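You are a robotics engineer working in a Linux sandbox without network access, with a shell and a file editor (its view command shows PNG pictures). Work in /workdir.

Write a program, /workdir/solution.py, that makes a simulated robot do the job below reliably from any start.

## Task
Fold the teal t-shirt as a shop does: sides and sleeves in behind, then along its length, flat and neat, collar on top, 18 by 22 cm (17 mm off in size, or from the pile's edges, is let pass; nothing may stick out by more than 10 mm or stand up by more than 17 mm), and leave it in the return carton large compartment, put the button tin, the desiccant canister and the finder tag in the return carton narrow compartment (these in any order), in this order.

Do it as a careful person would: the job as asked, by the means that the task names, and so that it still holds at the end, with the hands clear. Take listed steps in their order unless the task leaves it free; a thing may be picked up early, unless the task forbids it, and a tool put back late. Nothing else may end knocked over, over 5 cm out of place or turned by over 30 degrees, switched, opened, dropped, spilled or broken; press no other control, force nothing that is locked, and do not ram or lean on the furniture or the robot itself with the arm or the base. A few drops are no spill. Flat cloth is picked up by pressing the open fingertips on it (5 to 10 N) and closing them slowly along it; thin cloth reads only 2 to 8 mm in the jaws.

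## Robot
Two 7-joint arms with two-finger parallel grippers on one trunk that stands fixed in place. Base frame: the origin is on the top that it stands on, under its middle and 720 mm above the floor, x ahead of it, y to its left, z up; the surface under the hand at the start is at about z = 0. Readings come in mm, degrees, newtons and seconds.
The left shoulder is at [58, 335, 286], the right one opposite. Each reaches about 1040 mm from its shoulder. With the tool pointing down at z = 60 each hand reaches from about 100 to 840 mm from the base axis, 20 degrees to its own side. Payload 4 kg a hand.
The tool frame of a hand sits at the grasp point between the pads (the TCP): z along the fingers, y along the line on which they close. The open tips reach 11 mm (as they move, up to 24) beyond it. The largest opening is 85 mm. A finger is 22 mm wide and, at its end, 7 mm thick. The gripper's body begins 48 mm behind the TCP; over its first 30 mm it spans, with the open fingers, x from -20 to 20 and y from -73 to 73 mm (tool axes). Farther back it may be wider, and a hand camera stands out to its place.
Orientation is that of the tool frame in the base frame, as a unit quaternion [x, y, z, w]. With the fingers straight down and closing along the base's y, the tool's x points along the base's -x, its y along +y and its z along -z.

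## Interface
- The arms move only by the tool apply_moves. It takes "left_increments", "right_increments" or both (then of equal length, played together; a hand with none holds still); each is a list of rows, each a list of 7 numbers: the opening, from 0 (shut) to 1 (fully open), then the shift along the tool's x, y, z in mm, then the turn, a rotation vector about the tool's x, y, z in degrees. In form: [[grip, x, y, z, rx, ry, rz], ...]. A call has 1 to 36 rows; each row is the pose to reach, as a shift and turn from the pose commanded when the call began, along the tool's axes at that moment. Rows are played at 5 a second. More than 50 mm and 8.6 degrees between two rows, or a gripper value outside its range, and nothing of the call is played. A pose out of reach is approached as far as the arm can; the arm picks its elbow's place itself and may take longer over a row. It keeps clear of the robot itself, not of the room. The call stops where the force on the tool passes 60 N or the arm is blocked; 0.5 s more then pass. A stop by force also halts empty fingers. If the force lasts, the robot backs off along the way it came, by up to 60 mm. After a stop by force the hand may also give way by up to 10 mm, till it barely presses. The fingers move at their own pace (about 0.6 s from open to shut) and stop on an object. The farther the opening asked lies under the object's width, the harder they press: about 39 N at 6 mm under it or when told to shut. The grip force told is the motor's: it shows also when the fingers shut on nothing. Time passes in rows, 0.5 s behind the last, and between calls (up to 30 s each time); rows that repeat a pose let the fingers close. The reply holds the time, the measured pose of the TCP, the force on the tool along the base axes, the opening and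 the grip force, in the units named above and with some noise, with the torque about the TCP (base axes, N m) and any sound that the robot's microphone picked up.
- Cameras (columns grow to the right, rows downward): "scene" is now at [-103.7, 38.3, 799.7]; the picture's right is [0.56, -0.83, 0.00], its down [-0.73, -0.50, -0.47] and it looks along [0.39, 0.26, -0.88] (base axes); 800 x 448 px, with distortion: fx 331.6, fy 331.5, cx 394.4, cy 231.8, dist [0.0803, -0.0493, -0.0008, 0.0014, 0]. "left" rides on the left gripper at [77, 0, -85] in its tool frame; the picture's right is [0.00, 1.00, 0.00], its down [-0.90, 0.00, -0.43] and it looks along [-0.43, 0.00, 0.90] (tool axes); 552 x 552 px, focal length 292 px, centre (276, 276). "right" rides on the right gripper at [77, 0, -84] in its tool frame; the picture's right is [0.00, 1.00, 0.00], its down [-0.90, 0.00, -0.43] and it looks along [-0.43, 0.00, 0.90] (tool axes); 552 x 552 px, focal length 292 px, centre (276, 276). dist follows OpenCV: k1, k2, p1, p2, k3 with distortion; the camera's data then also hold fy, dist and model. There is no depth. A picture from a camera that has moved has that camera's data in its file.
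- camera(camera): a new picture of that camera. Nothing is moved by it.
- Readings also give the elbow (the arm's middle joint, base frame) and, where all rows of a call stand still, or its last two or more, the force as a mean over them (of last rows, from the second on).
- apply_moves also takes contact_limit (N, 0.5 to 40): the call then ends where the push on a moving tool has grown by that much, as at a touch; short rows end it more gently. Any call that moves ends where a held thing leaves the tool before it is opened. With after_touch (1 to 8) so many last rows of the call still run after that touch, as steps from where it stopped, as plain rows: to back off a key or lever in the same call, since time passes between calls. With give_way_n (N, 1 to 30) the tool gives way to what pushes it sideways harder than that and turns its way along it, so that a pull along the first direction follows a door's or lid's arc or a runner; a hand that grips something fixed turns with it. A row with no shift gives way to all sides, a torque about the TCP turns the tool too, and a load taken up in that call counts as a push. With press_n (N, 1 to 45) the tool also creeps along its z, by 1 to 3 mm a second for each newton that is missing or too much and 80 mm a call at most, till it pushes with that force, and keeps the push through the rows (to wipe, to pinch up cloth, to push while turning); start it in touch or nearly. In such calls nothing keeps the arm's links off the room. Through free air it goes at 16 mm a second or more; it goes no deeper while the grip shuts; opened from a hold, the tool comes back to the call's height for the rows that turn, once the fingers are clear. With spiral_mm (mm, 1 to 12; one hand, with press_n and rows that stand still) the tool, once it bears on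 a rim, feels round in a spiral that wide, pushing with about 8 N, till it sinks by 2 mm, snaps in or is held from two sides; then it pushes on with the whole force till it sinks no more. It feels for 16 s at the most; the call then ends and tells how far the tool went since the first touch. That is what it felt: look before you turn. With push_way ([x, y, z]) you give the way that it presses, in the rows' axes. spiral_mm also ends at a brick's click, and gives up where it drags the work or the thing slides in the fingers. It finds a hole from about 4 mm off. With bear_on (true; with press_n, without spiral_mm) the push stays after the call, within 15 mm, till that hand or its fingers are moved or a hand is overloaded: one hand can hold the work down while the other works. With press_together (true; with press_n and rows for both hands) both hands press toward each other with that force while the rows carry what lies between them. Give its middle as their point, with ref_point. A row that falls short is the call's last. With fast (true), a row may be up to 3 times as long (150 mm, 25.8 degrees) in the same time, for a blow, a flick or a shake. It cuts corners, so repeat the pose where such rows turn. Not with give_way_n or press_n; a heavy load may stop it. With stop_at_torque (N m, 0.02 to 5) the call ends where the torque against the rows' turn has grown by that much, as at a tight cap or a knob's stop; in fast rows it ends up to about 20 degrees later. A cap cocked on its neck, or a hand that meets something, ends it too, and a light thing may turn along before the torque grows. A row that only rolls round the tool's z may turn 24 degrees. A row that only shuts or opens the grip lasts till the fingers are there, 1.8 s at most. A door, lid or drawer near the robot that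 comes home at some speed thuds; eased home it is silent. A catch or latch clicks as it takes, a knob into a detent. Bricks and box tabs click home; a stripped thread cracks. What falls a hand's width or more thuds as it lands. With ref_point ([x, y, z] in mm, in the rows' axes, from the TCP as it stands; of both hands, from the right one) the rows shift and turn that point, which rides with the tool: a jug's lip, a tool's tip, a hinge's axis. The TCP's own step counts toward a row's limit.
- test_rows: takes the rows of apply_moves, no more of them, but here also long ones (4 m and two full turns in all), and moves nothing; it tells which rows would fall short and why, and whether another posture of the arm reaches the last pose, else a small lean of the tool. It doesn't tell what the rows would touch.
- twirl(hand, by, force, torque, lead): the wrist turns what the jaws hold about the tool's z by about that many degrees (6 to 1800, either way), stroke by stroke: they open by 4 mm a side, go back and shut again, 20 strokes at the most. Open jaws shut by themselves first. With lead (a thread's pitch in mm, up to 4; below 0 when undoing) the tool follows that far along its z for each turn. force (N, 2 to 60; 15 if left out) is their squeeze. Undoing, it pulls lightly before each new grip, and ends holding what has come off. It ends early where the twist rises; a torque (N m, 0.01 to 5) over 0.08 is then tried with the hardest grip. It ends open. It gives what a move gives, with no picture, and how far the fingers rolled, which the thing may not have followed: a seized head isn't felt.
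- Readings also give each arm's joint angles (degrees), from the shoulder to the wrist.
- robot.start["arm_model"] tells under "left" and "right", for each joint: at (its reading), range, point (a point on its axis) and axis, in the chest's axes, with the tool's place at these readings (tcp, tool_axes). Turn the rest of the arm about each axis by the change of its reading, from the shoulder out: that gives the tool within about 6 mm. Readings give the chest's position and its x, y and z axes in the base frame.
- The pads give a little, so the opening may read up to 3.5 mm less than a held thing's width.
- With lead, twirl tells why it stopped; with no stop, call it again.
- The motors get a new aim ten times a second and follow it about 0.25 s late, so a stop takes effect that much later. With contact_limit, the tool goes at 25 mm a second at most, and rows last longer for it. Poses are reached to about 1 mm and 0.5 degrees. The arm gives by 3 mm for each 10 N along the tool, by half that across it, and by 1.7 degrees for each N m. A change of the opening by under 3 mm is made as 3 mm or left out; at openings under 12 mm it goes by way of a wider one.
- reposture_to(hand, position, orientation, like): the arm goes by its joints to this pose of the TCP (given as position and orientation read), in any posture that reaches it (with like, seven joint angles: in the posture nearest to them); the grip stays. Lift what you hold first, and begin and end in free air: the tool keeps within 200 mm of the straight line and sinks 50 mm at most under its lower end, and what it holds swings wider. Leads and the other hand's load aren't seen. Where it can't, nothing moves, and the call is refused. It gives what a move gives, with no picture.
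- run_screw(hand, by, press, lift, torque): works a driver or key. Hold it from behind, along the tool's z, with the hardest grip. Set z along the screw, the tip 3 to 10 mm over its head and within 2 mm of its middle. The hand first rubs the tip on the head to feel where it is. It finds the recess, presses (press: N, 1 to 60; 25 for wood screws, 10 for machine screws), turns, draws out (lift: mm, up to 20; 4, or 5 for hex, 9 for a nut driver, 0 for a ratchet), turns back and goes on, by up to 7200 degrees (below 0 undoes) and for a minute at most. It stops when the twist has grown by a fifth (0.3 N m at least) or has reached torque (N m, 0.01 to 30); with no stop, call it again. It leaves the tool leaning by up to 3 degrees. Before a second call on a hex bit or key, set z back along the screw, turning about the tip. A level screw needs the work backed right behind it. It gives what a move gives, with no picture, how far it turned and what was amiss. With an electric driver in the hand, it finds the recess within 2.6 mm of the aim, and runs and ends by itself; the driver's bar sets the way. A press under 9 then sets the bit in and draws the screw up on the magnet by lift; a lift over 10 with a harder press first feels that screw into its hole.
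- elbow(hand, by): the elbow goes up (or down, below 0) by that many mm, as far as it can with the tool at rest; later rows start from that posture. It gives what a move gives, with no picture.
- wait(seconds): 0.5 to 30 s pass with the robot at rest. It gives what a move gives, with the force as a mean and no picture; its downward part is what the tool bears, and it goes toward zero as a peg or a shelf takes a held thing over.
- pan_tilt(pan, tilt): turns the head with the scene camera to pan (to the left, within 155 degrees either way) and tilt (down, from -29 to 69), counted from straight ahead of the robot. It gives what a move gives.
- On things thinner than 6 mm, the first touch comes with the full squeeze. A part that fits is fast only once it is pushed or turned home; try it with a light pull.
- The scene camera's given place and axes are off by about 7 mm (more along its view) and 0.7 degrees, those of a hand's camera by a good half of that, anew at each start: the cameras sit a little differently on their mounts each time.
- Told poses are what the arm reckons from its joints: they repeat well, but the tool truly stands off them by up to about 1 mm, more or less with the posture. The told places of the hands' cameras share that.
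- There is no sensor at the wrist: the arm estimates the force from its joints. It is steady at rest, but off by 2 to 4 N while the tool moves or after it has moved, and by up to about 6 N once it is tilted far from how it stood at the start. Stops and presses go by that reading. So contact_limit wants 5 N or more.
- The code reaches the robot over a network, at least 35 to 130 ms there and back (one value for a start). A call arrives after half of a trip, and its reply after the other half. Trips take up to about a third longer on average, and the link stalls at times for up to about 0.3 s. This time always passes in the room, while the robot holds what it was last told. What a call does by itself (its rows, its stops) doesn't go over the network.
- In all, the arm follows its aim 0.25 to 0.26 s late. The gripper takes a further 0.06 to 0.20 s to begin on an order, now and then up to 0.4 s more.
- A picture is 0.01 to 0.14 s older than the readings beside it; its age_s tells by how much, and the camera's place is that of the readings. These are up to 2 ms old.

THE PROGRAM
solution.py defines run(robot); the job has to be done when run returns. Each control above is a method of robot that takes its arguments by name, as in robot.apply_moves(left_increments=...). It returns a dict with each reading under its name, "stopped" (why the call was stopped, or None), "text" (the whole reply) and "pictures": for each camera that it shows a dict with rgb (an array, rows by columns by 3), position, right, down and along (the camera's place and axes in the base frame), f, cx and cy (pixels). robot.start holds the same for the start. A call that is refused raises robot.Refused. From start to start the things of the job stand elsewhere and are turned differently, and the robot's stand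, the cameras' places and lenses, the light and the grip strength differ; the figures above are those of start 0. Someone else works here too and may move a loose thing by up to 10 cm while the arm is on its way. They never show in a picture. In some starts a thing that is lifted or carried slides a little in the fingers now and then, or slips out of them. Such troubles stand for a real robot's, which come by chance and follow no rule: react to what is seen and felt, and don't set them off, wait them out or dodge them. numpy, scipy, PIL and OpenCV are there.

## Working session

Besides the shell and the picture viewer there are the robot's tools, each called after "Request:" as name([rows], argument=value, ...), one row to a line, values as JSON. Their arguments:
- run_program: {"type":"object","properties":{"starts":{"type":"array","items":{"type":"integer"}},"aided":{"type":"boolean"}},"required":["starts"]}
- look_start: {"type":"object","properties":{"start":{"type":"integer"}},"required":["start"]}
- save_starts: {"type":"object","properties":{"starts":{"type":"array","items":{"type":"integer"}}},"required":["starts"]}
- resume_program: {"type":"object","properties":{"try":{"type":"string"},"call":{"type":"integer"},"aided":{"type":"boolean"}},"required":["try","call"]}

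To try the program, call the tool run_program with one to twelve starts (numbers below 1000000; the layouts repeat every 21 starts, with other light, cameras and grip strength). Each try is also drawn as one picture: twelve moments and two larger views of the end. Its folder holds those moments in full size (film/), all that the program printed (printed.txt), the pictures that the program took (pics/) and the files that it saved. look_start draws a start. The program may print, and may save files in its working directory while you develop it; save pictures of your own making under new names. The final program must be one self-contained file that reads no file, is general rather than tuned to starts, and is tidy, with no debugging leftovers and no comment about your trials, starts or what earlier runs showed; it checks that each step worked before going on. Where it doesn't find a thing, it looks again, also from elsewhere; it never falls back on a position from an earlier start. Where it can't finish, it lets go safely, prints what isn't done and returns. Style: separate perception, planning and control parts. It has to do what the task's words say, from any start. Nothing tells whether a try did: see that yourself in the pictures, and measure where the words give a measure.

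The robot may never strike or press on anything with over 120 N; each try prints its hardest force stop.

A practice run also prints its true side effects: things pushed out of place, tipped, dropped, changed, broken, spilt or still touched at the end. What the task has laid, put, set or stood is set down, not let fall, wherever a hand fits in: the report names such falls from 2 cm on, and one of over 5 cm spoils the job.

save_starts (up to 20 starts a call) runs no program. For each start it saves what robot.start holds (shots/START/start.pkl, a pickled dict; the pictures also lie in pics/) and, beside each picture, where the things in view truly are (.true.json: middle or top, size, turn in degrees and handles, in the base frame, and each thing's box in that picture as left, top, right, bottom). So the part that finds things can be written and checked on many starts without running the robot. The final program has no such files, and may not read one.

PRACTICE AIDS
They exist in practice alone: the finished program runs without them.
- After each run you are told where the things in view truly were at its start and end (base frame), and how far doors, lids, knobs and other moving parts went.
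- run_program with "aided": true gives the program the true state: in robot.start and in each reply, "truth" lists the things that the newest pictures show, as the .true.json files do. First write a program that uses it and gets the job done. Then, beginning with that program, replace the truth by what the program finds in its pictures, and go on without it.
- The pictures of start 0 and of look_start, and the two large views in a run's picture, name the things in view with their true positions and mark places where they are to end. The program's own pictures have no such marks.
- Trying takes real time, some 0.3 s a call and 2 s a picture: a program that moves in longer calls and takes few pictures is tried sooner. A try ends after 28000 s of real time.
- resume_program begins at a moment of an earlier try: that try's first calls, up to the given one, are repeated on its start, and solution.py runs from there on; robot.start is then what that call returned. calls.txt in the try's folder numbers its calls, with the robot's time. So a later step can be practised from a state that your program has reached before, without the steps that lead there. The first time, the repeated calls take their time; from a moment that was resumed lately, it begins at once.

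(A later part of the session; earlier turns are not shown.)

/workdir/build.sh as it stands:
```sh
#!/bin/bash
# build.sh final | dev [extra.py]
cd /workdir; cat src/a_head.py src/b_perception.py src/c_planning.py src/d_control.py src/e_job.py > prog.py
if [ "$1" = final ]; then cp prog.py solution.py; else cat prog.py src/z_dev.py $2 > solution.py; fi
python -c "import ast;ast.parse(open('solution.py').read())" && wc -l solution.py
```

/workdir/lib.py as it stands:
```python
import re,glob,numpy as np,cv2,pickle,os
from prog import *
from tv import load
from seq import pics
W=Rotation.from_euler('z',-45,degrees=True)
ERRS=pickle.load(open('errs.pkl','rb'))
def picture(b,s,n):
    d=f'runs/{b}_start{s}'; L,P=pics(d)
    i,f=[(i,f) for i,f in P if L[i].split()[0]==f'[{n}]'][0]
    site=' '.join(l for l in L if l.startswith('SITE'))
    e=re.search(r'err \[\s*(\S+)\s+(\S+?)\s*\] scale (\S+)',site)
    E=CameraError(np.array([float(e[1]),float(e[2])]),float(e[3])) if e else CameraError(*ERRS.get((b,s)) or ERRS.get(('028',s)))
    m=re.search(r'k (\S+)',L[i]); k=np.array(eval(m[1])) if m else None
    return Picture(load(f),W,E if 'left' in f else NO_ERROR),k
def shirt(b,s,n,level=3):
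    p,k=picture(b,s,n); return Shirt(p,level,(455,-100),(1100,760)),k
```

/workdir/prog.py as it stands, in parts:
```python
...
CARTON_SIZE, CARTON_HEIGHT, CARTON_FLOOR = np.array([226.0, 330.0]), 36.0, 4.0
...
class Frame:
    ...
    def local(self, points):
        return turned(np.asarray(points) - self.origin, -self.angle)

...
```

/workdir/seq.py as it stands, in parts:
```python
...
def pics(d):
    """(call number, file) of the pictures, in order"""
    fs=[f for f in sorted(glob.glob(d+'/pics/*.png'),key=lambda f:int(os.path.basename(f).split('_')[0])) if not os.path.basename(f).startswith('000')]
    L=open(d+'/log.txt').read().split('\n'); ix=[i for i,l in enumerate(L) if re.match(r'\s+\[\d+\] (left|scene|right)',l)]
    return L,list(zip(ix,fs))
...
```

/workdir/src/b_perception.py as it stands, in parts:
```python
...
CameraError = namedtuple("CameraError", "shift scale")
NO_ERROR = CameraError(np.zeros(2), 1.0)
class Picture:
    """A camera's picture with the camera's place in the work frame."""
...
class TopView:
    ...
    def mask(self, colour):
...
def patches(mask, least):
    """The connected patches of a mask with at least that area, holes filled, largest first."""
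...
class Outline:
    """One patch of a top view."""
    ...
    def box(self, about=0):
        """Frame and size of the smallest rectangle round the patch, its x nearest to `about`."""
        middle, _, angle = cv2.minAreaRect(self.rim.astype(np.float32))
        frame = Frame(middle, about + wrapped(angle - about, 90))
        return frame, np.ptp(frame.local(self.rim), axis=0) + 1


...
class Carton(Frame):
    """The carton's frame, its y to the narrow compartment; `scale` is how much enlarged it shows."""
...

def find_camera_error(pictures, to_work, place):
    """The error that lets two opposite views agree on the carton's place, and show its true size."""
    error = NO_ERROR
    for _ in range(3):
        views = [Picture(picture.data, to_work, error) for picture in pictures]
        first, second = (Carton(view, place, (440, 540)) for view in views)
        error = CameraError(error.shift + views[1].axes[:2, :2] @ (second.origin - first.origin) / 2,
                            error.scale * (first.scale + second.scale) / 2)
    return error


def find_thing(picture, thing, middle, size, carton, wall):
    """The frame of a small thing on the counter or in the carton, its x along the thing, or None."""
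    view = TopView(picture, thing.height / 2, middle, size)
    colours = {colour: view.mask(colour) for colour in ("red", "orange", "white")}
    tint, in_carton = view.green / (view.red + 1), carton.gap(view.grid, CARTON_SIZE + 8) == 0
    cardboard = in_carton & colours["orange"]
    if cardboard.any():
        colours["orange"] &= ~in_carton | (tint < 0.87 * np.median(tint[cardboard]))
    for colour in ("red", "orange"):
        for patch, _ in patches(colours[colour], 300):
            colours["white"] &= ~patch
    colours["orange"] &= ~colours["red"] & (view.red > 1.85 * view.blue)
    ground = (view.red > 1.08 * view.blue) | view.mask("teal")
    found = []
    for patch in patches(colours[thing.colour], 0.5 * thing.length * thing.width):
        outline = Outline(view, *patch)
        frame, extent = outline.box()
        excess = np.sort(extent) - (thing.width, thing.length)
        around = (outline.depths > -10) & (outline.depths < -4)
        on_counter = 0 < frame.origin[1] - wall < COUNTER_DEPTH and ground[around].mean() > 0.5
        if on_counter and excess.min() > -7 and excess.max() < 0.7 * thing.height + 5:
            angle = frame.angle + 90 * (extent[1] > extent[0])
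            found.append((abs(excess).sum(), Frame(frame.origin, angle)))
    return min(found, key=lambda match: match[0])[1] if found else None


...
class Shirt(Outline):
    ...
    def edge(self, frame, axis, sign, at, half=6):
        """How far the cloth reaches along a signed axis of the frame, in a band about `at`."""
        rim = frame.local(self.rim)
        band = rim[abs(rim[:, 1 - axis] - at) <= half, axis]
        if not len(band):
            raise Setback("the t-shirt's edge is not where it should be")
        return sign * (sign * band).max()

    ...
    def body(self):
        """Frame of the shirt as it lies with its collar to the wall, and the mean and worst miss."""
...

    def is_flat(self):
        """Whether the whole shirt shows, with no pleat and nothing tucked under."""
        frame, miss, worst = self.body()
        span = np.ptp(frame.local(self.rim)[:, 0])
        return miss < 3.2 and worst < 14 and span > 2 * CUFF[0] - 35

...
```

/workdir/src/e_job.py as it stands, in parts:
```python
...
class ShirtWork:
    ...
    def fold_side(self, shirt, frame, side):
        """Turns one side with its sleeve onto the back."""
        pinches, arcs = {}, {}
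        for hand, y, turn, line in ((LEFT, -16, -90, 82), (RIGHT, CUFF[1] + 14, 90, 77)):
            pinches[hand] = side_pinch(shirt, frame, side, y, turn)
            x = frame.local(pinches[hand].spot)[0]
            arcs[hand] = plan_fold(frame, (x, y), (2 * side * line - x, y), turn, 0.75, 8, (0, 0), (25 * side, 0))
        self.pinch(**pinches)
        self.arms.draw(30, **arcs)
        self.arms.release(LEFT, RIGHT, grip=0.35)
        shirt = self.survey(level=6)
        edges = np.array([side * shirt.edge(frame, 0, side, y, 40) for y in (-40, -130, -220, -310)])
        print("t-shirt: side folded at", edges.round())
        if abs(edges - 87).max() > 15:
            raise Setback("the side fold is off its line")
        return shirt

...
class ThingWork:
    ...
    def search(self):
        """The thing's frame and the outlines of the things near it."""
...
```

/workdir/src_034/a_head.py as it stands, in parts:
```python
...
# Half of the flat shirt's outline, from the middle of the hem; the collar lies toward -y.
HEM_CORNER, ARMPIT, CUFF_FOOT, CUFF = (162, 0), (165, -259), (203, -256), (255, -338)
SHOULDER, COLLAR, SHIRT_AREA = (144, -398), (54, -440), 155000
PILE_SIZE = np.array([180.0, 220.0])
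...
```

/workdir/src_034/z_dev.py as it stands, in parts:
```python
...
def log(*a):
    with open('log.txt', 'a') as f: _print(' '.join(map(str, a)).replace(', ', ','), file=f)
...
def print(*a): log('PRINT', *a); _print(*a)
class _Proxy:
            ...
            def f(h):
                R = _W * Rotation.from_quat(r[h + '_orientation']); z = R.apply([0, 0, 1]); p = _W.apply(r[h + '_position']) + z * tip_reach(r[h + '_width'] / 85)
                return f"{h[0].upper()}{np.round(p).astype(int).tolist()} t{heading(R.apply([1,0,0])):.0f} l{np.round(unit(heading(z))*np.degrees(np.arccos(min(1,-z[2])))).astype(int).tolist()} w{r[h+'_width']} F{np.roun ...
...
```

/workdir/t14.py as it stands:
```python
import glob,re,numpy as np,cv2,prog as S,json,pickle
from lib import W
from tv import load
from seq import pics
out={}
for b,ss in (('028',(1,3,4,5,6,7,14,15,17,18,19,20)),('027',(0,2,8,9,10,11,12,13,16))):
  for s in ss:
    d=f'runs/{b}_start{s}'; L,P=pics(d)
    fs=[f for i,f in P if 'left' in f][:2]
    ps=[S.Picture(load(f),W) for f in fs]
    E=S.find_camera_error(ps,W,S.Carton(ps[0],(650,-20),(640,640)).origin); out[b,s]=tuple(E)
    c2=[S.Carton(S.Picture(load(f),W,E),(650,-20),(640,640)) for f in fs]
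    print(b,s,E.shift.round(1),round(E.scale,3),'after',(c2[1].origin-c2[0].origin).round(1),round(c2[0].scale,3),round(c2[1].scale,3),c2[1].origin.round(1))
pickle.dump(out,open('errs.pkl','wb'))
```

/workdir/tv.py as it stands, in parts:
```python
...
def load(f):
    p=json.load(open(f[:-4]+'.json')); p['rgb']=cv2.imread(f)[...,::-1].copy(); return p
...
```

```bash
cd /workdir && python - <<'E'
p='src/b_perception.py'; s=open(p).read()
a=s.index('def find_camera_error'); b=s.index('def find_thing')
s=s[:a]+'''def find_camera_error(pictures, to_work, place):
    """The camera's error, from the carton's size and place in two opposite views."""
    def cartons(error):
        return [Carton(Picture(picture.data, to_work, error), place, (440, 540)) for picture in pictures]

    # Blur, too, makes an outline larger or smaller, so not all of the difference is the lens's.
    scale = np.mean([carton.scale for carton in cartons(NO_ERROR)]) ** 0.7
    first, second = cartons(NO_ERROR._replace(scale=scale))
    shift = pictures[1].axes[:2, :2] @ (second.origin - first.origin) / 2
    return CameraError(shift * 500 / (pictures[1].position[2] - CARTON_HEIGHT), scale)


'''+s[b:]
open(p,'w').write(s)
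E
./build.sh final; python t14.py | head -12; python t11.py
cat > t15.py <<'E'
import glob,re,numpy as np,cv2,prog as S
from lib import shirt
R=[]
for s in (1,3,4,5,6,7,14,15,17,18,19,20):
    L=open(f'runs/028_start{s}/log.txt').read().split('\n')
    for i in [i for i,l in enumerate(L) if l.startswith('BODY') and float(re.search(r'miss (\S+)',l)[1])<12]:
        n=int(re.search(r'\[(\d+)\]',L[i-1])[1]); sh,k=shirt('028',s,n); f,m,w=sh.body(); r=f.local(sh.rim)
        kl=f.local(k[:,:2])
        print(s,n,'miss %.1f worst %.0f span %.0f area %.0f'%(m,w,np.ptp(r[:,0]),len(sh.points)/1000),'W',[round(sh.edge(f,0,1,y)-sh.edge(f,0,-1,y)) for y in (-15,-60,-120,-180,-225)],'L',[round(sh.edge(f,1,1,x)-sh.edge(f,1,-1,x,5)) for x in (-130,-60,0,60,130)],'top',re.search(r'top (\S+)',L[i-1])[1])
E
python t15.py
```

```text
1211 solution.py
028 1 [ 0.1 -3.4] 0.997 after [ 0.  -0.8] 1.0 0.992 [682.6 -18.1]
028 3 [ 3.7 -0.6] 1.0 after [0.2 0.9] 1.001 1.0 [682.6 -16.5]
028 4 [-0.7 -5.1] 0.999 after [ 0.  -0.2] 1.005 1.002 [682.  -17.7]
028 5 [-0.9  1.8] 0.982 after [ 0.3 -0.6] 0.989 0.99 [684.3 -19.2]
028 6 [-2.5 -7.8] 0.983 after [ 0.1 -0.5] 0.996 0.995 [684.3 -19.3]
028 7 [3.3 5.2] 1.001 after [0.5 1. ] 1.0 1.001 [583.9 -17.3]
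028 14 [-1.3  0.3] 1.012 after [0.  0.1] 1.006 1.006 [683.3 -16.6]
028 15 [ 3.7 -3.1] 1.008 after [ 0.3 -0.3] 1.008 1.005 [685.2 -18.2]
028 17 [-1.   2.2] 0.988 after [-0.   0.3] 0.99 0.989 [684.  -18.7]
028 18 [-3.4 -1.6] 1.015 after [-0.1 -0.4] 1.011 1.007 [685.1 -16.9]
028 19 [-0.6 -0.5] 1.009 after [ 0.2 -0.6] 1.007 1.003 [684.6 -18.2]
028 20 [1.  1.3] 1.011 after [-0.   0.2] 1.008 1.005 [684.5 -18.6]
1 true len 413 meas 419 depth of true pts [ 4. 15. -2. -1. -3.] widths [317, 318, 320, 322, 325] pts 436 4.6
3 true len 419 meas 423 depth of true pts [ 5. -1. -2.  3. -3.] widths [310, 313, 316, 319, 323] pts 441 3.6
4 true len 421 meas 429 depth of true pts [ 4.  1. -1.  9.  1.] widths [317, 318, 320, 322, 324] pts 442 2.8
5 true len 424 meas 423 depth of true pts [-1.  2.  1. -1. -2.] widths [313, 316, 320, 324, 326] pts 438 4.2
6 true len 418 meas 424 depth of true pts [5. 5. 3. 1. 1.] widths [313, 314, 318, 319, 322] pts 440 4.0
7 true len 421 meas 419 depth of true pts [-2.  3. -2.  3. -3.] widths [302, 312, 317, 320, 323] pts 433 5.3
14 true len 399 meas 421 depth of true pts [ 6.  5. -3.  8. -3.] widths [303, 310, 313, 319, 324] pts 441 4.5
15 true len 422 meas 426 depth of true pts [ 3. -2.  2.  2.  2.] widths [310, 315, 321, 323, 324] pts 442 2.6
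17 true len 423 meas 422 depth of true pts [-2. -7.  1.  6.  2.] widths [309, 314, 319, 322, 324] pts 437 4.4
18 true len 420 meas 424 depth of true pts [-2. -1.  2.  2. -2.] widths [310, 315, 318, 320, 321] pts 438 3.7
19 true len 425 meas 424 depth of true pts [-2. -1. -4.  3. -3.] widths [311, 315, 318, 320, 324] pts 438 3.8
20 true len 422 meas 426 depth of true pts [ 5.  7.  1. -1. -5.] widths [314, 315, 319, 320, 321] pts 442 3.1
1 46 miss 8.0 worst 27 span 481 area 142 W [290, 302, 311, 315, 320] L [393, 422, 412, 436, 395] top 27.0
1 53 miss 7.7 worst 25 span 501 area 145 W [290, 299, 310, 317, 324] L [398, 424, 413, 435, 396] top 19.0
1 60 miss 8.4 worst 25 span 502 area 144 W [287, 301, 309, 315, 321] L [396, 423, 414, 436, 393] top 19.0
1 69 miss 5.8 worst 19 span 500 area 146 W [311, 317, 320, 323, 328] L [390, 422, 410, 429, 393] top 18.0
1 76 miss 5.2 worst 18 span 499 area 147 W [311, 316, 318, 320, 324] L [393, 429, 417, 436, 394] top 24.0
1 83 miss 4.8 worst 18 span 496 area 147 W [312, 317, 319, 322, 326] L [393, 427, 415, 434, 393] top 23.0
1 90 miss 4.6 worst 15 span 494 area 147 W [317, 318, 320, 322, 325] L [391, 430, 419, 436, 395] top 23.0
3 38 miss 9.0 worst 31 span 488 area 142 W [294, 305, 311, 317, 320] L [393, 412, 401, 419, 395] top 26.0
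3 45 miss 7.7 worst 30 span 489 area 144 W [295, 303, 308, 314, 316] L [404, 425, 412, 430, 396] top 24.0
3 55 miss 6.9 worst 31 span 489 area 145 W [292, 304, 311, 319, 326] L [399, 430, 410, 428, 395] top 23.0
3 62 miss 4.8 worst 18 span 486 area 147 W [304, 309, 314, 319, 322] L [401, 435, 420, 434, 399] top 23.0
3 69 miss 4.6 worst 18 span 487 area 148 W [306, 312, 317, 323, 326] L [398, 429, 417, 429, 397] top 23.0
3 77 miss 4.5 worst 18 span 484 area 147 W [306, 310, 315, 318, 321] L [403, 439, 421, 437, 396] top 23.0
3 84 miss 4.4 worst 12 span 485 area 148 W [307, 310, 315, 321, 325] L [404, 436, 416, 435, 392] top 23.0
3 91 miss 3.6 worst 13 span 482 area 149 W [310, 313, 316, 319, 323] L [406, 437, 422, 438, 398] top 23.0
4 39 miss 9.2 worst 39 span 499 area 143 W [284, 296, 312, 321, 326] L [394, 424, 414, 418, 381] top 34.0
4 46 miss 4.1 worst 11 span 497 area 149 W [310, 313, 316, 320, 322] L [401, 438, 429, 436, 397] top 19.0
4 54 miss 4.1 worst 11 span 502 area 149 W [311, 314, 319, 324, 326] L [399, 430, 423, 432, 393] top 17.0
4 61 miss 3.4 worst 10 span 499 area 150 W [315, 317, 319, 321, 323] L [402, 438, 429, 437, 399] top 17.0
4 68 miss 3.4 worst 11 span 497 area 150 W [316, 319, 323, 326, 328] L [397, 434, 424, 428, 396] top 17.0
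4 75 miss 3.0 worst 11 span 496 area 151 W [314, 318, 320, 322, 322] L [401, 440, 430, 438, 402] top 18.0
4 82 miss 2.9 worst 11 span 497 area 151 W [316, 319, 321, 325, 327] L [401, 436, 426, 436, 398] top 18.0
4 89 miss 2.8 worst 10 span 494 area 151 W [317, 318, 320, 322, 324] L [402, 440, 429, 437, 402] top 17.0
5 38 miss 7.5 worst 27 span 487 area 143 W [295, 307, 314, 321, 354] L [388, 421, 413, 418, 399] top 22.0
5 45 miss 7.2 worst 28 span 491 area 144 W [290, 304, 311, 318, 318] L [391, 432, 418, 427, 396] top 23.0
5 52 miss 5.4 worst 15 span 503 area 147 W [299, 308, 314, 323, 325] L [396, 433, 420, 431, 400] top 22.0
5 60 miss 5.8 worst 20 span 501 area 147 W [305, 308, 315, 322, 325] L [391, 430, 420, 426, 395] top 23.0
5 67 miss 4.4 worst 14 span 499 area 148 W [315, 318, 320, 325, 328] L [389, 428, 419, 425, 397] top 19.0
5 75 miss 4.9 worst 13 span 498 area 147 W [313, 316, 317, 320, 323] L [390, 432, 423, 428, 393] top 22.0
5 82 miss 4.3 worst 12 span 492 area 148 W [309, 317, 321, 326, 328] L [395, 431, 421, 432, 393] top 21.0
5 89 miss 4.2 worst 12 span 488 area 148 W [313, 316, 320, 324, 326] L [395, 434, 423, 432, 392] top 21.0
6 38 miss 6.7 worst 19 span 491 area 144 W [297, 304, 317, 319, 321] L [391, 431, 414, 422, 395] top 19.0
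6 45 miss 4.9 worst 15 span 491 area 147 W [302, 311, 318, 316, 317] L [397, 438, 424, 437, 400] top 20.0
6 52 miss 5.4 worst 17 span 496 area 146 W [303, 311, 319, 318, 320] L [398, 429, 419, 432, 395] top 20.0
6 59 miss 4.8 worst 13 span 495 area 147 W [308, 314, 317, 316, 318] L [398, 436, 418, 432, 397] top 19.0
6 67 miss 4.1 worst 11 span 494 area 148 W [308, 315, 320, 323, 327] L [396, 430, 423, 429, 397] top 22.0
6 75 miss 3.9 worst 10 span 495 area 149 W [315, 314, 317, 319, 322] L [394, 438, 426, 434, 400] top 21.0
6 82 miss 4.4 worst 11 span 492 area 148 W [310, 315, 320, 321, 324] L [394, 436, 421, 429, 396] top 21.0
6 89 miss 4.0 worst 10 span 489 area 148 W [313, 314, 318, 319, 322] L [396, 438, 424, 433, 400] top 21.0
7 38 miss 6.3 worst 18 span 493 area 145 W [299, 308, 316, 319, 322] L [394, 430, 411, 422, 398] top 23.0
7 45 miss 6.1 worst 15 span 493 area 146 W [299, 308, 314, 316, 319] L [393, 437, 421, 430, 395] top 24.0
7 57 miss 5.4 worst 16 span 494 area 147 W [301, 312, 317, 320, 322] L [395, 434, 419, 430, 395] top 24.0
7 64 miss 5.4 worst 15 span 494 area 147 W [301, 312, 317, 319, 322] L [395, 434, 419, 431, 395] top 24.0
7 72 miss 5.3 worst 15 span 494 area 147 W [301, 311, 317, 320, 322] L [396, 436, 420, 428, 394] top 24.0
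7 79 miss 6.4 worst 15 span 490 area 144 W [301, 311, 317, 319, 321] L [389, 430, 416, 424, 390] top 26.0
7 88 miss 5.3 worst 16 span 494 area 147 W [303, 312, 318, 321, 324] L [394, 435, 420, 429, 395] top 24.0
7 95 miss 5.3 worst 16 span 493 area 147 W [302, 312, 317, 320, 323] L [393, 434, 419, 429, 395] top 24.0
14 53 miss 11.5 worst 46 span 467 area 137 W [269, 289, 302, 316, 372] L [400, 417, 411, 421, 364] top 26.0
14 63 miss 6.8 worst 24 span 479 area 144 W [292, 304, 311, 319, 325] L [401, 425, 412, 437, 391] top 24.0
14 70 miss 6.0 worst 22 span 495 area 146 W [294, 309, 313, 322, 329] L [398, 425, 412, 435, 398] top 21.0
14 78 miss 5.4 worst 22 span 493 area 148 W [299, 306, 309, 316, 322] L [402, 437, 424, 444, 399] top 22.0
14 89 miss 4.9 worst 23 span 494 area 148 W [301, 308, 314, 322, 327] L [403, 434, 418, 438, 395] top 22.0
14 96 miss 4.5 worst 21 span 491 area 149 W [303, 310, 313, 319, 324] L [405, 434, 421, 441, 399] top 19.0
15 37 miss 3.4 worst 13 span 496 area 149 W [309, 315, 320, 324, 327] L [399, 433, 420, 430, 404] top 25.0
15 44 miss 3.8 worst 13 span 491 area 148 W [308, 313, 319, 322, 323] L [400, 437, 423, 435, 396] top 26.0
15 52 miss 2.9 worst 13 span 504 area 151 W [310, 317, 321, 324, 325] L [403, 438, 422, 434, 400] top 20.0
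15 59 miss 2.6 worst 10 span 502 area 152 W [310, 315, 321, 323, 324] L [407, 441, 426, 440, 402] top 17.0
17 38 miss 8.7 worst 22 span 486 area 141 W [292, 307, 313, 319, 321] L [382, 412, 408, 414, 397] top 23.0
17 45 miss 6.9 worst 19 span 490 area 144 W [296, 307, 314, 320, 324] L [391, 427, 415, 428, 394] top 22.0
17 52 miss 5.7 worst 17 span 495 area 146 W [303, 310, 318, 323, 327] L [393, 425, 415, 428, 395] top 18.0
17 59 miss 5.0 worst 17 span 492 area 147 W [301, 310, 317, 321, 324] L [394, 435, 423, 436, 398] top 17.0
17 67 miss 4.5 worst 12 span 490 area 148 W [305, 314, 317, 324, 328] L [391, 433, 421, 436, 397] top 17.0
17 74 miss 4.5 worst 12 span 489 area 148 W [305, 312, 317, 321, 324] L [398, 435, 424, 437, 389] top 24.0
17 81 miss 4.2 worst 14 span 493 area 149 W [307, 314, 320, 324, 327] L [396, 433, 421, 436, 389] top 22.0
17 88 miss 4.4 worst 13 span 489 area 148 W [309, 314, 319, 322, 324] L [394, 435, 422, 437, 391] top 22.0
18 38 miss 5.1 worst 12 span 490 area 146 W [310, 312, 318, 319, 320] L [394, 428, 415, 424, 397] top 19.0
18 45 miss 4.6 worst 10 span 487 area 147 W [309, 312, 316, 317, 317] L [394, 436, 423, 429, 402] top 19.0
18 53 miss 4.6 worst 13 span 494 area 148 W [309, 312, 318, 322, 322] L [395, 434, 418, 428, 400] top 19.0
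18 60 miss 3.7 worst 10 span 493 area 149 W [310, 315, 318, 320, 321] L [398, 437, 424, 431, 404] top 18.0
19 49 miss 9.9 worst 39 span 487 area 141 W [280, 300, 308, 315, 348] L [378, 423, 413, 416, 395] top 28.0
19 59 miss 7.5 worst 20 span 487 area 144 W [294, 301, 311, 319, 325] L [396, 424, 415, 427, 399] top 22.0
19 66 miss 7.2 worst 25 span 484 area 144 W [294, 302, 310, 318, 323] L [397, 432, 415, 425, 398] top 21.0
19 73 miss 5.2 worst 13 span 489 area 146 W [314, 316, 317, 321, 326] L [394, 430, 412, 426, 400] top 20.0
19 83 miss 4.3 worst 8 span 490 area 148 W [316, 316, 315, 318, 321] L [397, 436, 423, 434, 397] top 19.0
19 90 miss 4.5 worst 14 span 493 area 148 W [305, 314, 317, 322, 327] L [398, 431, 421, 434, 396] top 19.0
19 97 miss 3.8 worst 11 span 489 area 148 W [311, 315, 318, 320, 324] L [398, 435, 424, 436, 398] top 18.0
20 39 miss 5.3 worst 14 span 493 area 147 W [302, 310, 318, 322, 323] L [397, 428, 412, 428, 400] top 23.0
20 46 miss 4.3 worst 14 span 492 area 148 W [305, 312, 316, 318, 319] L [397, 437, 424, 433, 403] top 20.0
20 54 miss 4.4 worst 13 span 497 area 148 W [305, 314, 319, 323, 323] L [394, 433, 420, 429, 402] top 19.0
20 61 miss 3.1 worst 12 span 494 area 150 W [314, 315, 319, 320, 321] L [399, 439, 426, 435, 405] top 18.0
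```

```bash
cd /workdir && ls runs/034_start15 runs/034_start15/pics runs/034_start15/film; cat runs/034_start15/log.txt | cut -c1-230; f=$(ls runs/034_start15/pics/*.true.json | tail -1); python -c "
import json,sys
t=json.load(open('$f'))
print(t if isinstance(t,dict) and 0 else [x for x in (t if isinstance(t,list) else t['things']) if 'shirt' in x['name']])"
```

```text
runs/034_start15:
calls.txt
film
film.png
joints.txt
log.txt
pics
printed.txt
solution.py

runs/034_start15/film:
00_163s.png
01_174s.png
02_174s.png
03_184s.png
04_195s.png
05_207s.png
06_207s.png
07_214s.png
08_226s.png
09_238s.png
10_238s.png
11_238s.png

runs/034_start15/pics:
098_left.json
098_left.png
104_left.json
104_left.png
110_left.json
110_left.png
117_left.json
117_left.png
120_left.json
120_left.png
130_scene.json
130_scene.png
132_left.json
132_left.png
136_left.json
136_left.png
141_left.json
141_left.png
     start k [[283,38,10],[326,40,15],[243,-296,17],[364,-279,22]] neck [313,-381,2] top 31.0 open 0.49 but [515,107,10] 0 des [680,211,17] 0 fin [783,219,11] 0
SITE wall -452 carton [685.5 -12.1] 0.9 err [ 3.7 -3.9]
[1 2 t=164.5] aim_head<dev pan_tilt L[305,-112,457] t-90 l[-1,-10] w0.0 F[1,0,0] | R[57,-316,200] t39 l[0,0] w30.0 F[0,-1,-1] 
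[2 5 t=166.3] look<survey 6 L[304,-111,459] t-90 l[0,-10] w0.0 F[1,-1,1] | R[67,-324,230] t-1 l[-17,1] w30.0 F[0,1,-2] 
[3 7 t=167.8] swing<unwind reposture_to L[304,-111,459] t-90 l[0,-10] w0.0 F[1,-1,1] | R[67,-323,229] t-1 l[-17,1] w30.0 F[0,0,-2] 
[4 9 t=169.1] swing<unwind reposture_to L[304,-111,458] t-90 l[0,-10] w0.0 F[1,-1,0] | R[67,-323,230] t-1 l[-17,1] w30.0 F[0,0,-2] 
[5 10 t=170.4] swing<unwind reposture_to L[304,-111,458] t-90 l[0,-10] w0.0 F[1,-1,1] | R[67,-323,230] t-1 l[-17,0] w30.0 F[0,0,-2] 
     [6] left k [[283,38,10],[326,40,15],[243,-296,17],[364,-279,22]] neck [313,-381,2] top 31.0 open 0.49
[7 16 t=174.1] pinch<fold_length 13 L[364,43,125] t0 l[-27,0] w47.6 F[1,-1,0] | R[252,38,123] t0 l[14,-2] w46.5 F[0,-1,0] 
[8 32 t=175.7] pinch<fold_length 5 L[365,42,8] t0 l[-27,0] w47.9 F[1,-2,8] | R[253,39,5] t0 l[14,-2] w46.8 F[2,-1,3] 
[9 68 t=177.6] pinch<fold_length 6 L[365,19,8] t0 l[-27,0] w5.3 F[0,0,6] | R[253,17,5] t1 l[14,-2] w6.7 F[0,1,6] 
[10 135 t=180.9] draw<fold_length 13 L[365,-101,168] t0 l[-10,0] w5.3 F[2,-1,-1] | R[253,-102,168] t0 l[14,0] w6.4 F[0,0,-1] 
     [11] left k [[283,-103,189],[329,-101,183],[243,-203,17],[366,-187,22]] neck [313,-289,2] top 189.0 open 0.28
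[12 205 t=184.4] draw<fold_length 10 L[366,-246,22] t0 l[-10,0] w5.3 F[1,-2,0] | R[253,-247,22] t0 l[9,0] w6.7 F[1,1,0] 
[13 242 t=186.4] release<fold_length 5 L[366,-246,118] t0 l[-10,0] w33.9 F[2,-2,1] | R[253,-248,117] t0 l[9,0] w33.6 F[0,-1,0] 
[14 258 t=189.4] look<survey 12 L[303,-140,329] t-91 l[0,-10] w0.0 F[1,-1,0] | R[67,-323,230] t-0 l[-17,0] w33.6 F[1,-1,-2] 
[15 259 t=190.5] swing<unwind reposture_to L[304,-141,329] t-91 l[0,-10] w0.0 F[1,-1,0] | R[67,-323,230] t-0 l[-17,0] w33.6 F[0,-1,-1] 
[16 261 t=191.5] swing<unwind reposture_to L[304,-141,329] t-91 l[0,-10] w0.0 F[1,-1,0] | R[67,-323,230] t-0 l[-17,0] w33.6 F[0,-1,-1] 
     [17] left k [[281,-281,6],[330,-277,4],[243,-204,14],[367,-187,19]] neck [313,-289,2] top 36.0 open 0.25
PRINT pile 181x230 rag 9
[18 268 t=194.9] look<see_carton 9 L[685,38,360] t-91 l[0,-10] w0.0 F[2,0,0] | R[67,-323,230] t-0 l[-17,0] w33.6 F[0,-1,-1] 
     [19] left k [[281,-281,6],[330,-277,4],[243,-204,14],[367,-187,19]] neck [313,-289,2] top 36.0 open 0.25
[20 278 t=199.1] carry<dev 12 L[423,-243,201] t1 l[0,0] w0.0 F[1,-1,-1] | R[203,-248,200] t1 l[0,0] w0.0 F[0,0,-1] 
[21 280 t=200.5] pinch<carry 4 L[381,-280,120] t1 l[-3,4] w73.1 F[4,1,-1] | R[245,-283,120] t1 l[3,4] w73.9 F[-2,-3,-1] 
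[22 283 t=201.9] swing<pinch reposture_to L[381,-280,120] t1 l[-4,4] w72.8 F[3,1,0] | R[246,-283,120] t1 l[3,4] w73.9 F[-2,-2,0] 
[23 298 t=203.9] pinch<carry 5 L[381,-280,4] t1 l[-4,4] w73.6 F[2,2,6] | R[247,-283,4] t1 l[4,4] w74.8 F[-2,-2,7] 
[24 387 t=206.9] pinch<carry 9 L[382,-246,5] t2 l[-3,18] w7.6 F[5,1,12] | R[250,-248,6] t-0 l[4,18] w8.1 F[-1,-4,14] 
[25 435 t=208.2] draw<carry 3 L[379,-228,70] t1 l[-4,0] w7.3 F[1,-1,-2] | R[246,-231,70] t1 l[4,0] w7.3 F[1,1,-1] 
[26 498 t=210.7] draw<carry 9 L[378,-138,266] t1 l[-4,0] w7.3 F[1,-1,0] | R[244,-142,265] t1 l[4,0] w7.3 F[1,0,-2] 
[27 531 t=213.8] draw<carry 12 L[752,-223,266] t-0 l[-3,-3] w7.3 F[-1,-3,0] | R[619,-225,264] t-3 l[27,12] w7.3 F[1,0,-1] 
     [28] scene k [[639,-238,298],[704,-237,284],[624,-216,219],[734,-206,204]] neck [682,-235,276] top 303.0 open 0.07
[29 579 t=219.5] draw<carry 19 L[753,20,22] t0 l[-4,0] w7.3 F[-1,-2,5] | R[619,19,20] t-1 l[27,6] w7.3 F[0,1,1] 
     [30] left k [[639,9,54],[705,6,41],[625,-23,18],[742,-19,12]] neck [682,11,32] top 60.0 open 0.2
[31 594 t=221.6] release<carry 6 L[752,19,115] t0 l[-4,0] w34.4 F[1,0,0] | R[618,19,113] t-2 l[30,6] w33.9 F[0,-1,-1] 
[32 597 t=225.7] look<flatten 15 L[686,8,300] t-90 l[0,-10] w0.0 F[2,-1,0] | R[67,-323,230] t-1 l[-17,0] w33.9 F[0,1,-1] 
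     [33] left k [[653,71,15],[694,68,22],[623,-25,19],[742,-21,13]] neck [680,59,12] top 47.0 open 0.25
[34 637 t=233.7] flatten<dev 36 L[641,3,14] t-87 l[0,0] w42.0 F[2,-2,1] | R[67,-323,230] t-0 l[-17,0] w33.9 F[0,0,-1] 
[35 651 t=235.9] flatten<dev 8 L[688,-27,121] t-87 l[0,0] w42.0 F[1,0,0] | R[67,-323,230] t-1 l[-17,0] w33.9 F[0,0,-1] 
[36 653 t=238.3] look<flatten 5 L[686,7,299] t-90 l[0,-10] w0.0 F[1,-2,-1] | R[67,-323,230] t-1 l[-17,0] w33.9 F[0,0,-1] 
     [37] left k [[653,71,15],[694,69,20],[618,-25,18],[743,-21,13]] neck [680,62,10] top 37.0 open 0.25
PRINT pile 170x214 rag 7ls: cannot access 'runs/034_start15/pics/*.true.json': No such file or directory
Traceback (most recent call last):
  File "<string>", line 3, in <module>
    t=json.load(open(''))
                ~~~~^^^^
FileNotFoundError: [Errno 2] No such file or directory: ''
```

```bash
cd /workdir && cat mp.py; rm -f view/a.png; python - <<'E'
import cv2,numpy as np
ims=[cv2.imread(f'runs/034_start15/pics/{n}_left.png') for n in ('117','136','141')]
ims=[cv2.resize(i[20:380,126:426],None,fx=2,fy=2,interpolation=cv2.INTER_CUBIC) for i in ims]
cv2.imwrite('view/a.png',np.clip(np.hstack(ims)*1.3,0,255).astype(np.uint8))
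E
```

```text
"""mp.py run idx...: the run's own pictures side by side (index into its camera calls); idx:x0,y0,x1,y1 crops"""
import sys,glob,cv2,numpy as np
from seq import pics
L,P=pics('runs/'+sys.argv[1]); 
fs=sorted(glob.glob('runs/'+sys.argv[1]+'/pics/*.png')); T=[]
for a in sys.argv[2:]:
    i,_,c=a.partition(':'); im=cv2.imread(fs[int(i)])
    if c: x0,y0,x1,y1=eval(c); im=im[y0:y1,x0:x1]
    im=cv2.resize(im,(im.shape[1]*448//im.shape[0],448),interpolation=cv2.INTER_CUBIC).astype(float)
    T.append(np.clip(im*105/np.median(im),0,255).astype(np.uint8))
cv2.imwrite('view/a.png',np.hstack(T))
```

View /workdir/view/a.png

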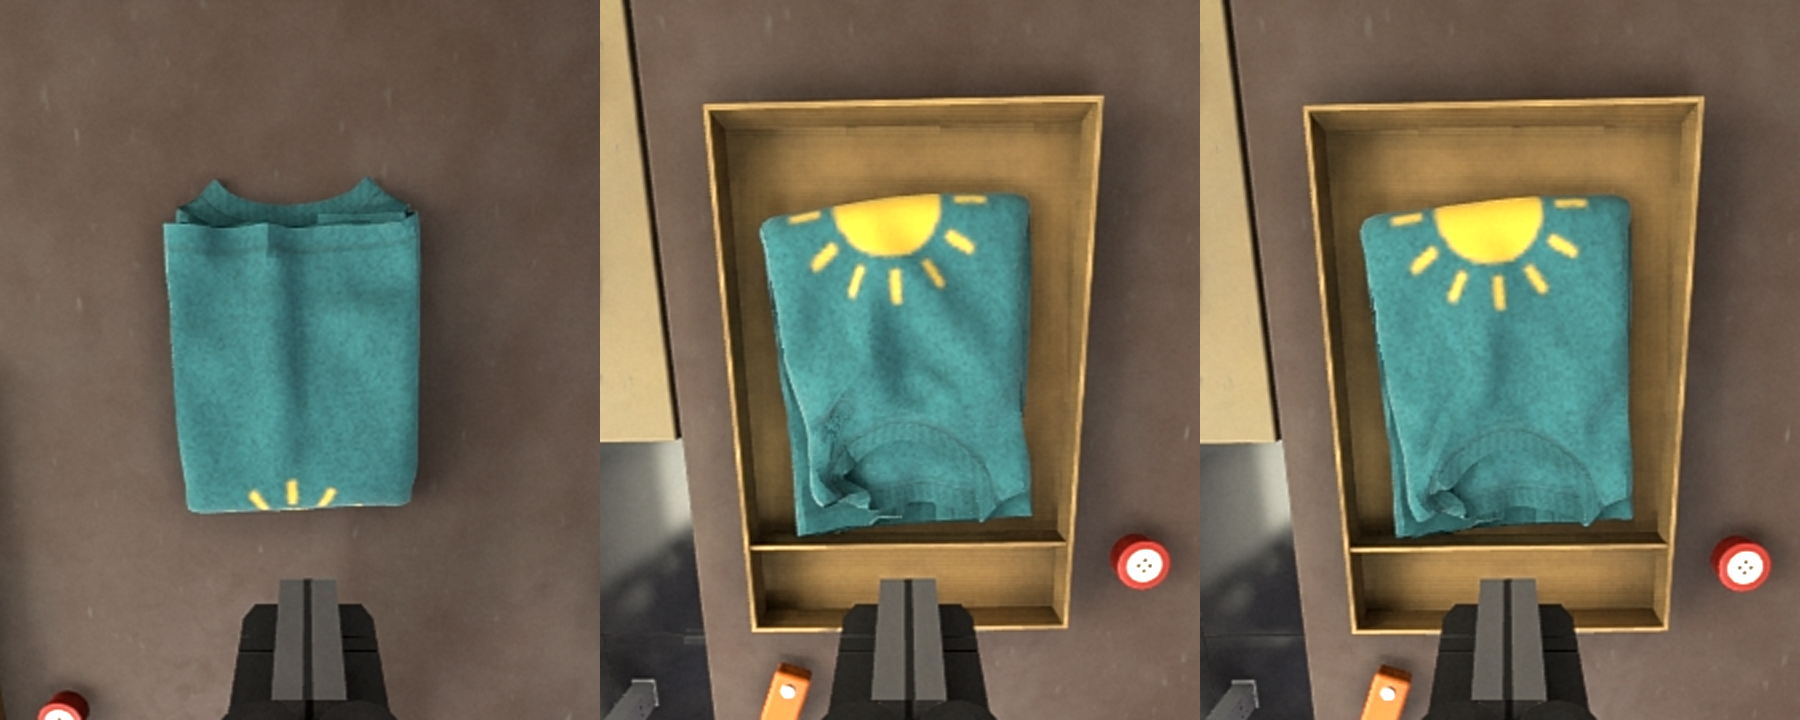

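```bash
cd /workdir && grep -h "side folded\|pile" runs/028_*/printed.txt | tr '\n' ' ' | sed 's/t-shirt: side folded at//g'; echo; python - <<'E'
p='src/a_head.py'; s=open(p).read()
s=s.replace('''HEM_CORNER, ARMPIT, CUFF_FOOT, CUFF = (162, 0), (165, -259), (203, -256), (255, -338)
SHOULDER, COLLAR, SHIRT_AREA = (144, -398), (54, -440), 155000''','''HEM_CORNER, ARMPIT, CUFF_FOOT, CUFF = (158, 0), (164, -257), (202, -254), (253, -335)
SHOULDER, COLLAR, SHIRT_AREA = (143, -395), (54, -437), 152000''')
open(p,'w').write(s)
E
./build.sh final; python t15.py | awk '{printf "%s%s", ($1!=p?"\n"$1": ":""), $4"/"$6"/"$8" "; p=$1}'
```

```text
 [79. 83. 84. 87.]  [85. 81. 77. 75.] pile 178x220 rag 7 pile 192x229 rag 8  [88. 86. 81. 79.]  [87. 89. 85. 82.] pile 188x225 rag 9  [81. 83. 85. 83.]  [86. 85. 84. 79.] pile 183x221 rag 5 pile 204x232 rag 11  [79. 80. 82. 82.]  [81. 82. 82. 80.] pile 170x224 rag 7 pile 196x232 rag 19  [86. 83. 82. 82.]  [78. 78. 79. 79.] pile 176x217 rag 5 pile 194x226 rag 8  [83. 82. 82. 81.]  [80. 82. 81. 78.] pile 180x224 rag 12  [80. 82. 82. 82.]  [89. 85. 77. 71.]  [78. 79. 78. 80.]  [82. 84. 82. 80.] pile 177x220 rag 6 pile 171x234 rag 10 
1211 solution.py

1: 6.2/24/481 5.9/20/501 6.6/22/502 4.1/16/500 3.4/16/499 3.0/16/496 2.8/12/494 
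3: 7.2/26/488 6.0/25/489 5.2/25/489 3.3/14/486 3.0/12/487 3.4/13/484 2.9/9/485 2.8/7/482 
4: 7.5/34/499 2.4/8/497 2.5/8/502 1.7/7/499 2.0/7/497 1.6/8/495 1.4/8/497 1.4/6/494 
5: 5.7/23/487 5.4/24/491 3.6/11/503 4.2/15/501 2.8/10/499 3.2/10/499 2.7/9/492 2.4/9/488 
6: 4.9/15/491 3.2/11/491 3.6/13/496 3.1/9/495 2.5/7/495 2.3/7/495 2.6/8/492 2.5/7/489 
7: 4.6/14/493 4.3/12/493 3.7/12/494 3.6/12/494 3.6/12/494 4.8/13/490 3.5/12/494 3.5/12/493 
14: 9.7/43/467 5.0/22/479 4.2/19/495 4.3/18/493 3.2/20/494 3.3/18/491 
15: 1.7/10/496 2.3/10/491 1.5/9/504 1.8/7/502 
17: 7.0/19/486 5.1/15/490 3.9/14/495 3.3/13/492 2.8/8/490 2.8/10/489 2.4/11/493 2.7/11/489 
18: 3.3/10/490 2.9/7/487 2.7/9/494 2.0/7/493 
19: 8.2/32/488 5.7/16/487 5.4/21/484 3.5/10/489 2.5/5/490 2.7/9/493 2.1/7/489 
20: 3.5/10/493 2.7/10/492 2.6/10/497 1.8/8/494 
```

```bash
cd /workdir && python - <<'E'
p='src/b_perception.py'; s=open(p).read()
a=s.index('    def is_flat(self):')
s=s[:a]+'''    def is_flat(self, leeway):
        """Whether the whole shirt shows, with no pleat and nothing tucked under."""
        frame, miss, worst = self.body()
        span = np.ptp(frame.local(self.rim)[:, 0])
        return miss < 3 * leeway and worst < 13 * leeway and span > 2 * CUFF[0] - 35


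class Pile(Shirt):
    """The folded shirt; the y of its frame points away from the wall."""

    def __init__(self, picture, height, middle):
        super().__init__(picture, height, middle, (500, 500))
        view, hull = self.view, np.zeros(self.mask.shape, np.uint8)
        cv2.fillConvexPoly(hull, cv2.convexHull((self.rim - view.corner).astype(np.int32)), 1)
        printed = (hull > 0) & view.mask("orange") & (view.green > 1.3 * np.median(view.green[self.mask]))
        Outline.__init__(self, view, *next(patches(self.mask | ndimage.binary_dilation(printed, None, 2), 8000)))
        self.frame, self.size = self.box()
        self.fill = len(self.points) / self.size.prod()
        self.printed = self.frame.local(view.grid[printed])

    def sticks_out(self):
        """How far the cloth reaches beyond the straight run of its four edges, at the most."""
        rim, worst = self.frame.local(self.rim), 0
        for axis, sign in ((0, 1), (0, -1), (1, 1), (1, -1)):
            span = 0.4 * self.size[1 - axis]
            run = [sign * self.edge(self.frame, axis, sign, at) for at in np.linspace(-span, span, 15)]
            worst = max(worst, (sign * rim[:, axis]).max() - np.median(run))
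        return worst

    def shows_chest(self):
        """Whether the side with the collar is up: then half of the print shows, amid the folded end."""
        return len(self.printed) > 1200 and abs(np.median(self.printed[:, 0])) < 18
'''
open(p,'w').write(s)
E
./build.sh final
cat > t16.py <<'E'
import glob,re,numpy as np,cv2,prog as S
from lib import *
T=[]
for d in sorted(glob.glob('runs/028_*')+glob.glob('runs/03[0-4]_*')):
    b,s=re.search(r'(\d+)_start(\d+)',d).groups(); s=int(s); L,P=pics(d)
    for i,f in P:
        if 'left' not in f: continue
        pv=' '.join(l for l in L[max(i-14,0):i] if l.startswith('[')); last=pv[pv.rfind('look<'):][:60]
        n=int(L[i].split()[0][1:-1])
        if 'survey' in last and 'fold_length' in pv: z,m='mat',(305,-200)
        elif 'flatten' in last or 'inspect' in last: z,m='box',(685 if s!=7 else 585,-45)
        else: continue
        try:
            p=S.Pile(picture(b,s,n)[0],12 if z=='mat' else 16,m)
            print(b,s,n,z,p.size.round(),'out %.0f fill %.2f print %d'%(p.sticks_out(),p.fill,len(p.printed)),np.median(p.printed,0).round() if len(p.printed) else '',p.shows_chest())
            v=p.view; im=np.dstack([v.blue,v.green,v.red]); im=np.clip(im*150/np.median(v.green[p.mask]),0,255).astype(np.uint8).copy()
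            cv2.polylines(im,[(p.rim-v.corner).astype(np.int32)],True,(0,0,255),1); c=(p.frame.origin-v.corner).astype(int); im=np.pad(im,((150,150),(150,150),(0,0)))[c[1]+15:c[1]+285,c[0]+35:c[0]+265][::-1].copy()
            cv2.putText(im,f'{b}/{s}:{n}',(3,14),0,.5,(0,255,255)); T.append(im)
        except S.Setback as e: print(b,s,n,e)
while len(T)%8: T.append(0*T[0])
cv2.imwrite('view/a.png',np.vstack([np.hstack(T[i:i+8]) for i in range(0,len(T),8)]))
E
rm -f view/a.png; python t16.py
```

```text
1227 solution.py
028 1 114 mat [178. 221.] out 7 fill 0.90 print 370 [-4. 95.] False
028 1 127 box [195. 225.] out 6 fill 0.87 print 4093 [ -3. -70.] True
028 1 131 box [194. 234.] out 8 fill 0.87 print 4170 [ -4. -70.] True
028 14 120 mat [186. 222.] out 10 fill 0.89 print 293 [ 3. 98.] False
028 15 82 mat [182. 221.] out 4 fill 0.93 print 879 [  8. 100.] False
028 15 95 box [207. 226.] out 12 fill 0.85 print 3724 [ 19. -82.] False
028 15 99 box [205. 233.] out 12 fill 0.85 print 4128 [ 16. -83.] True
028 18 85 mat [168. 222.] out 7 fill 0.93 print 911 [  0. 100.] False
028 18 99 box [196. 226.] out 17 fill 0.83 print 3674 [ 13. -82.] True
028 18 103 box [195. 231.] out 18 fill 0.83 print 3887 [ 13. -82.] True
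028 19 120 mat [174. 218.] out 7 fill 0.93 print 616 [ 0. 92.] False
028 19 133 box [192. 220.] out 8 fill 0.87 print 3986 [-12. -77.] True
028 19 137 box [193. 226.] out 8 fill 0.86 print 4037 [-12. -78.] True
028 20 86 mat [178. 222.] out 11 fill 0.90 print 381 [-4. 96.] False
028 4 112 mat [178. 221.] out 6 fill 0.91 print 720 [ 4. 99.] False
028 4 126 box [174. 225.] out 10 fill 0.90 print 3994 [  2. -79.] True
028 4 131 box [173. 237.] out 10 fill 0.90 print 4130 [  2. -83.] True
030 15 8 mat [171. 436.] out 9 fill 0.94 print 0  False
030 15 12 mat [346. 254.] out 175 fill 0.49 print 0  False
030 15 29 box [203. 380.] out 32 fill 0.68 print 28 [-69. -18.] False
031 15 8 mat [171. 436.] out 8 fill 0.94 print 0  False
031 15 12 mat [349. 254.] out 177 fill 0.50 print 0  False
032 15 11 mat [171. 437.] out 8 fill 0.94 print 0  False
032 15 16 mat [216. 255.] out 45 fill 0.76 print 0  False
032 15 35 box [202. 231.] out 11 fill 0.83 print 12 [ 98. -24.] False
034 15 11 mat [171. 436.] out 9 fill 0.94 print 0  False
034 15 17 mat [345. 259.] out 174 fill 0.50 print 0  False
034 15 33 box [215. 166.] out 113 fill 0.40 print 443 [ 11. -64.] False
034 15 37 box [169. 216.] out 4 fill 0.94 print 2159 [  4. -89.] True
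```

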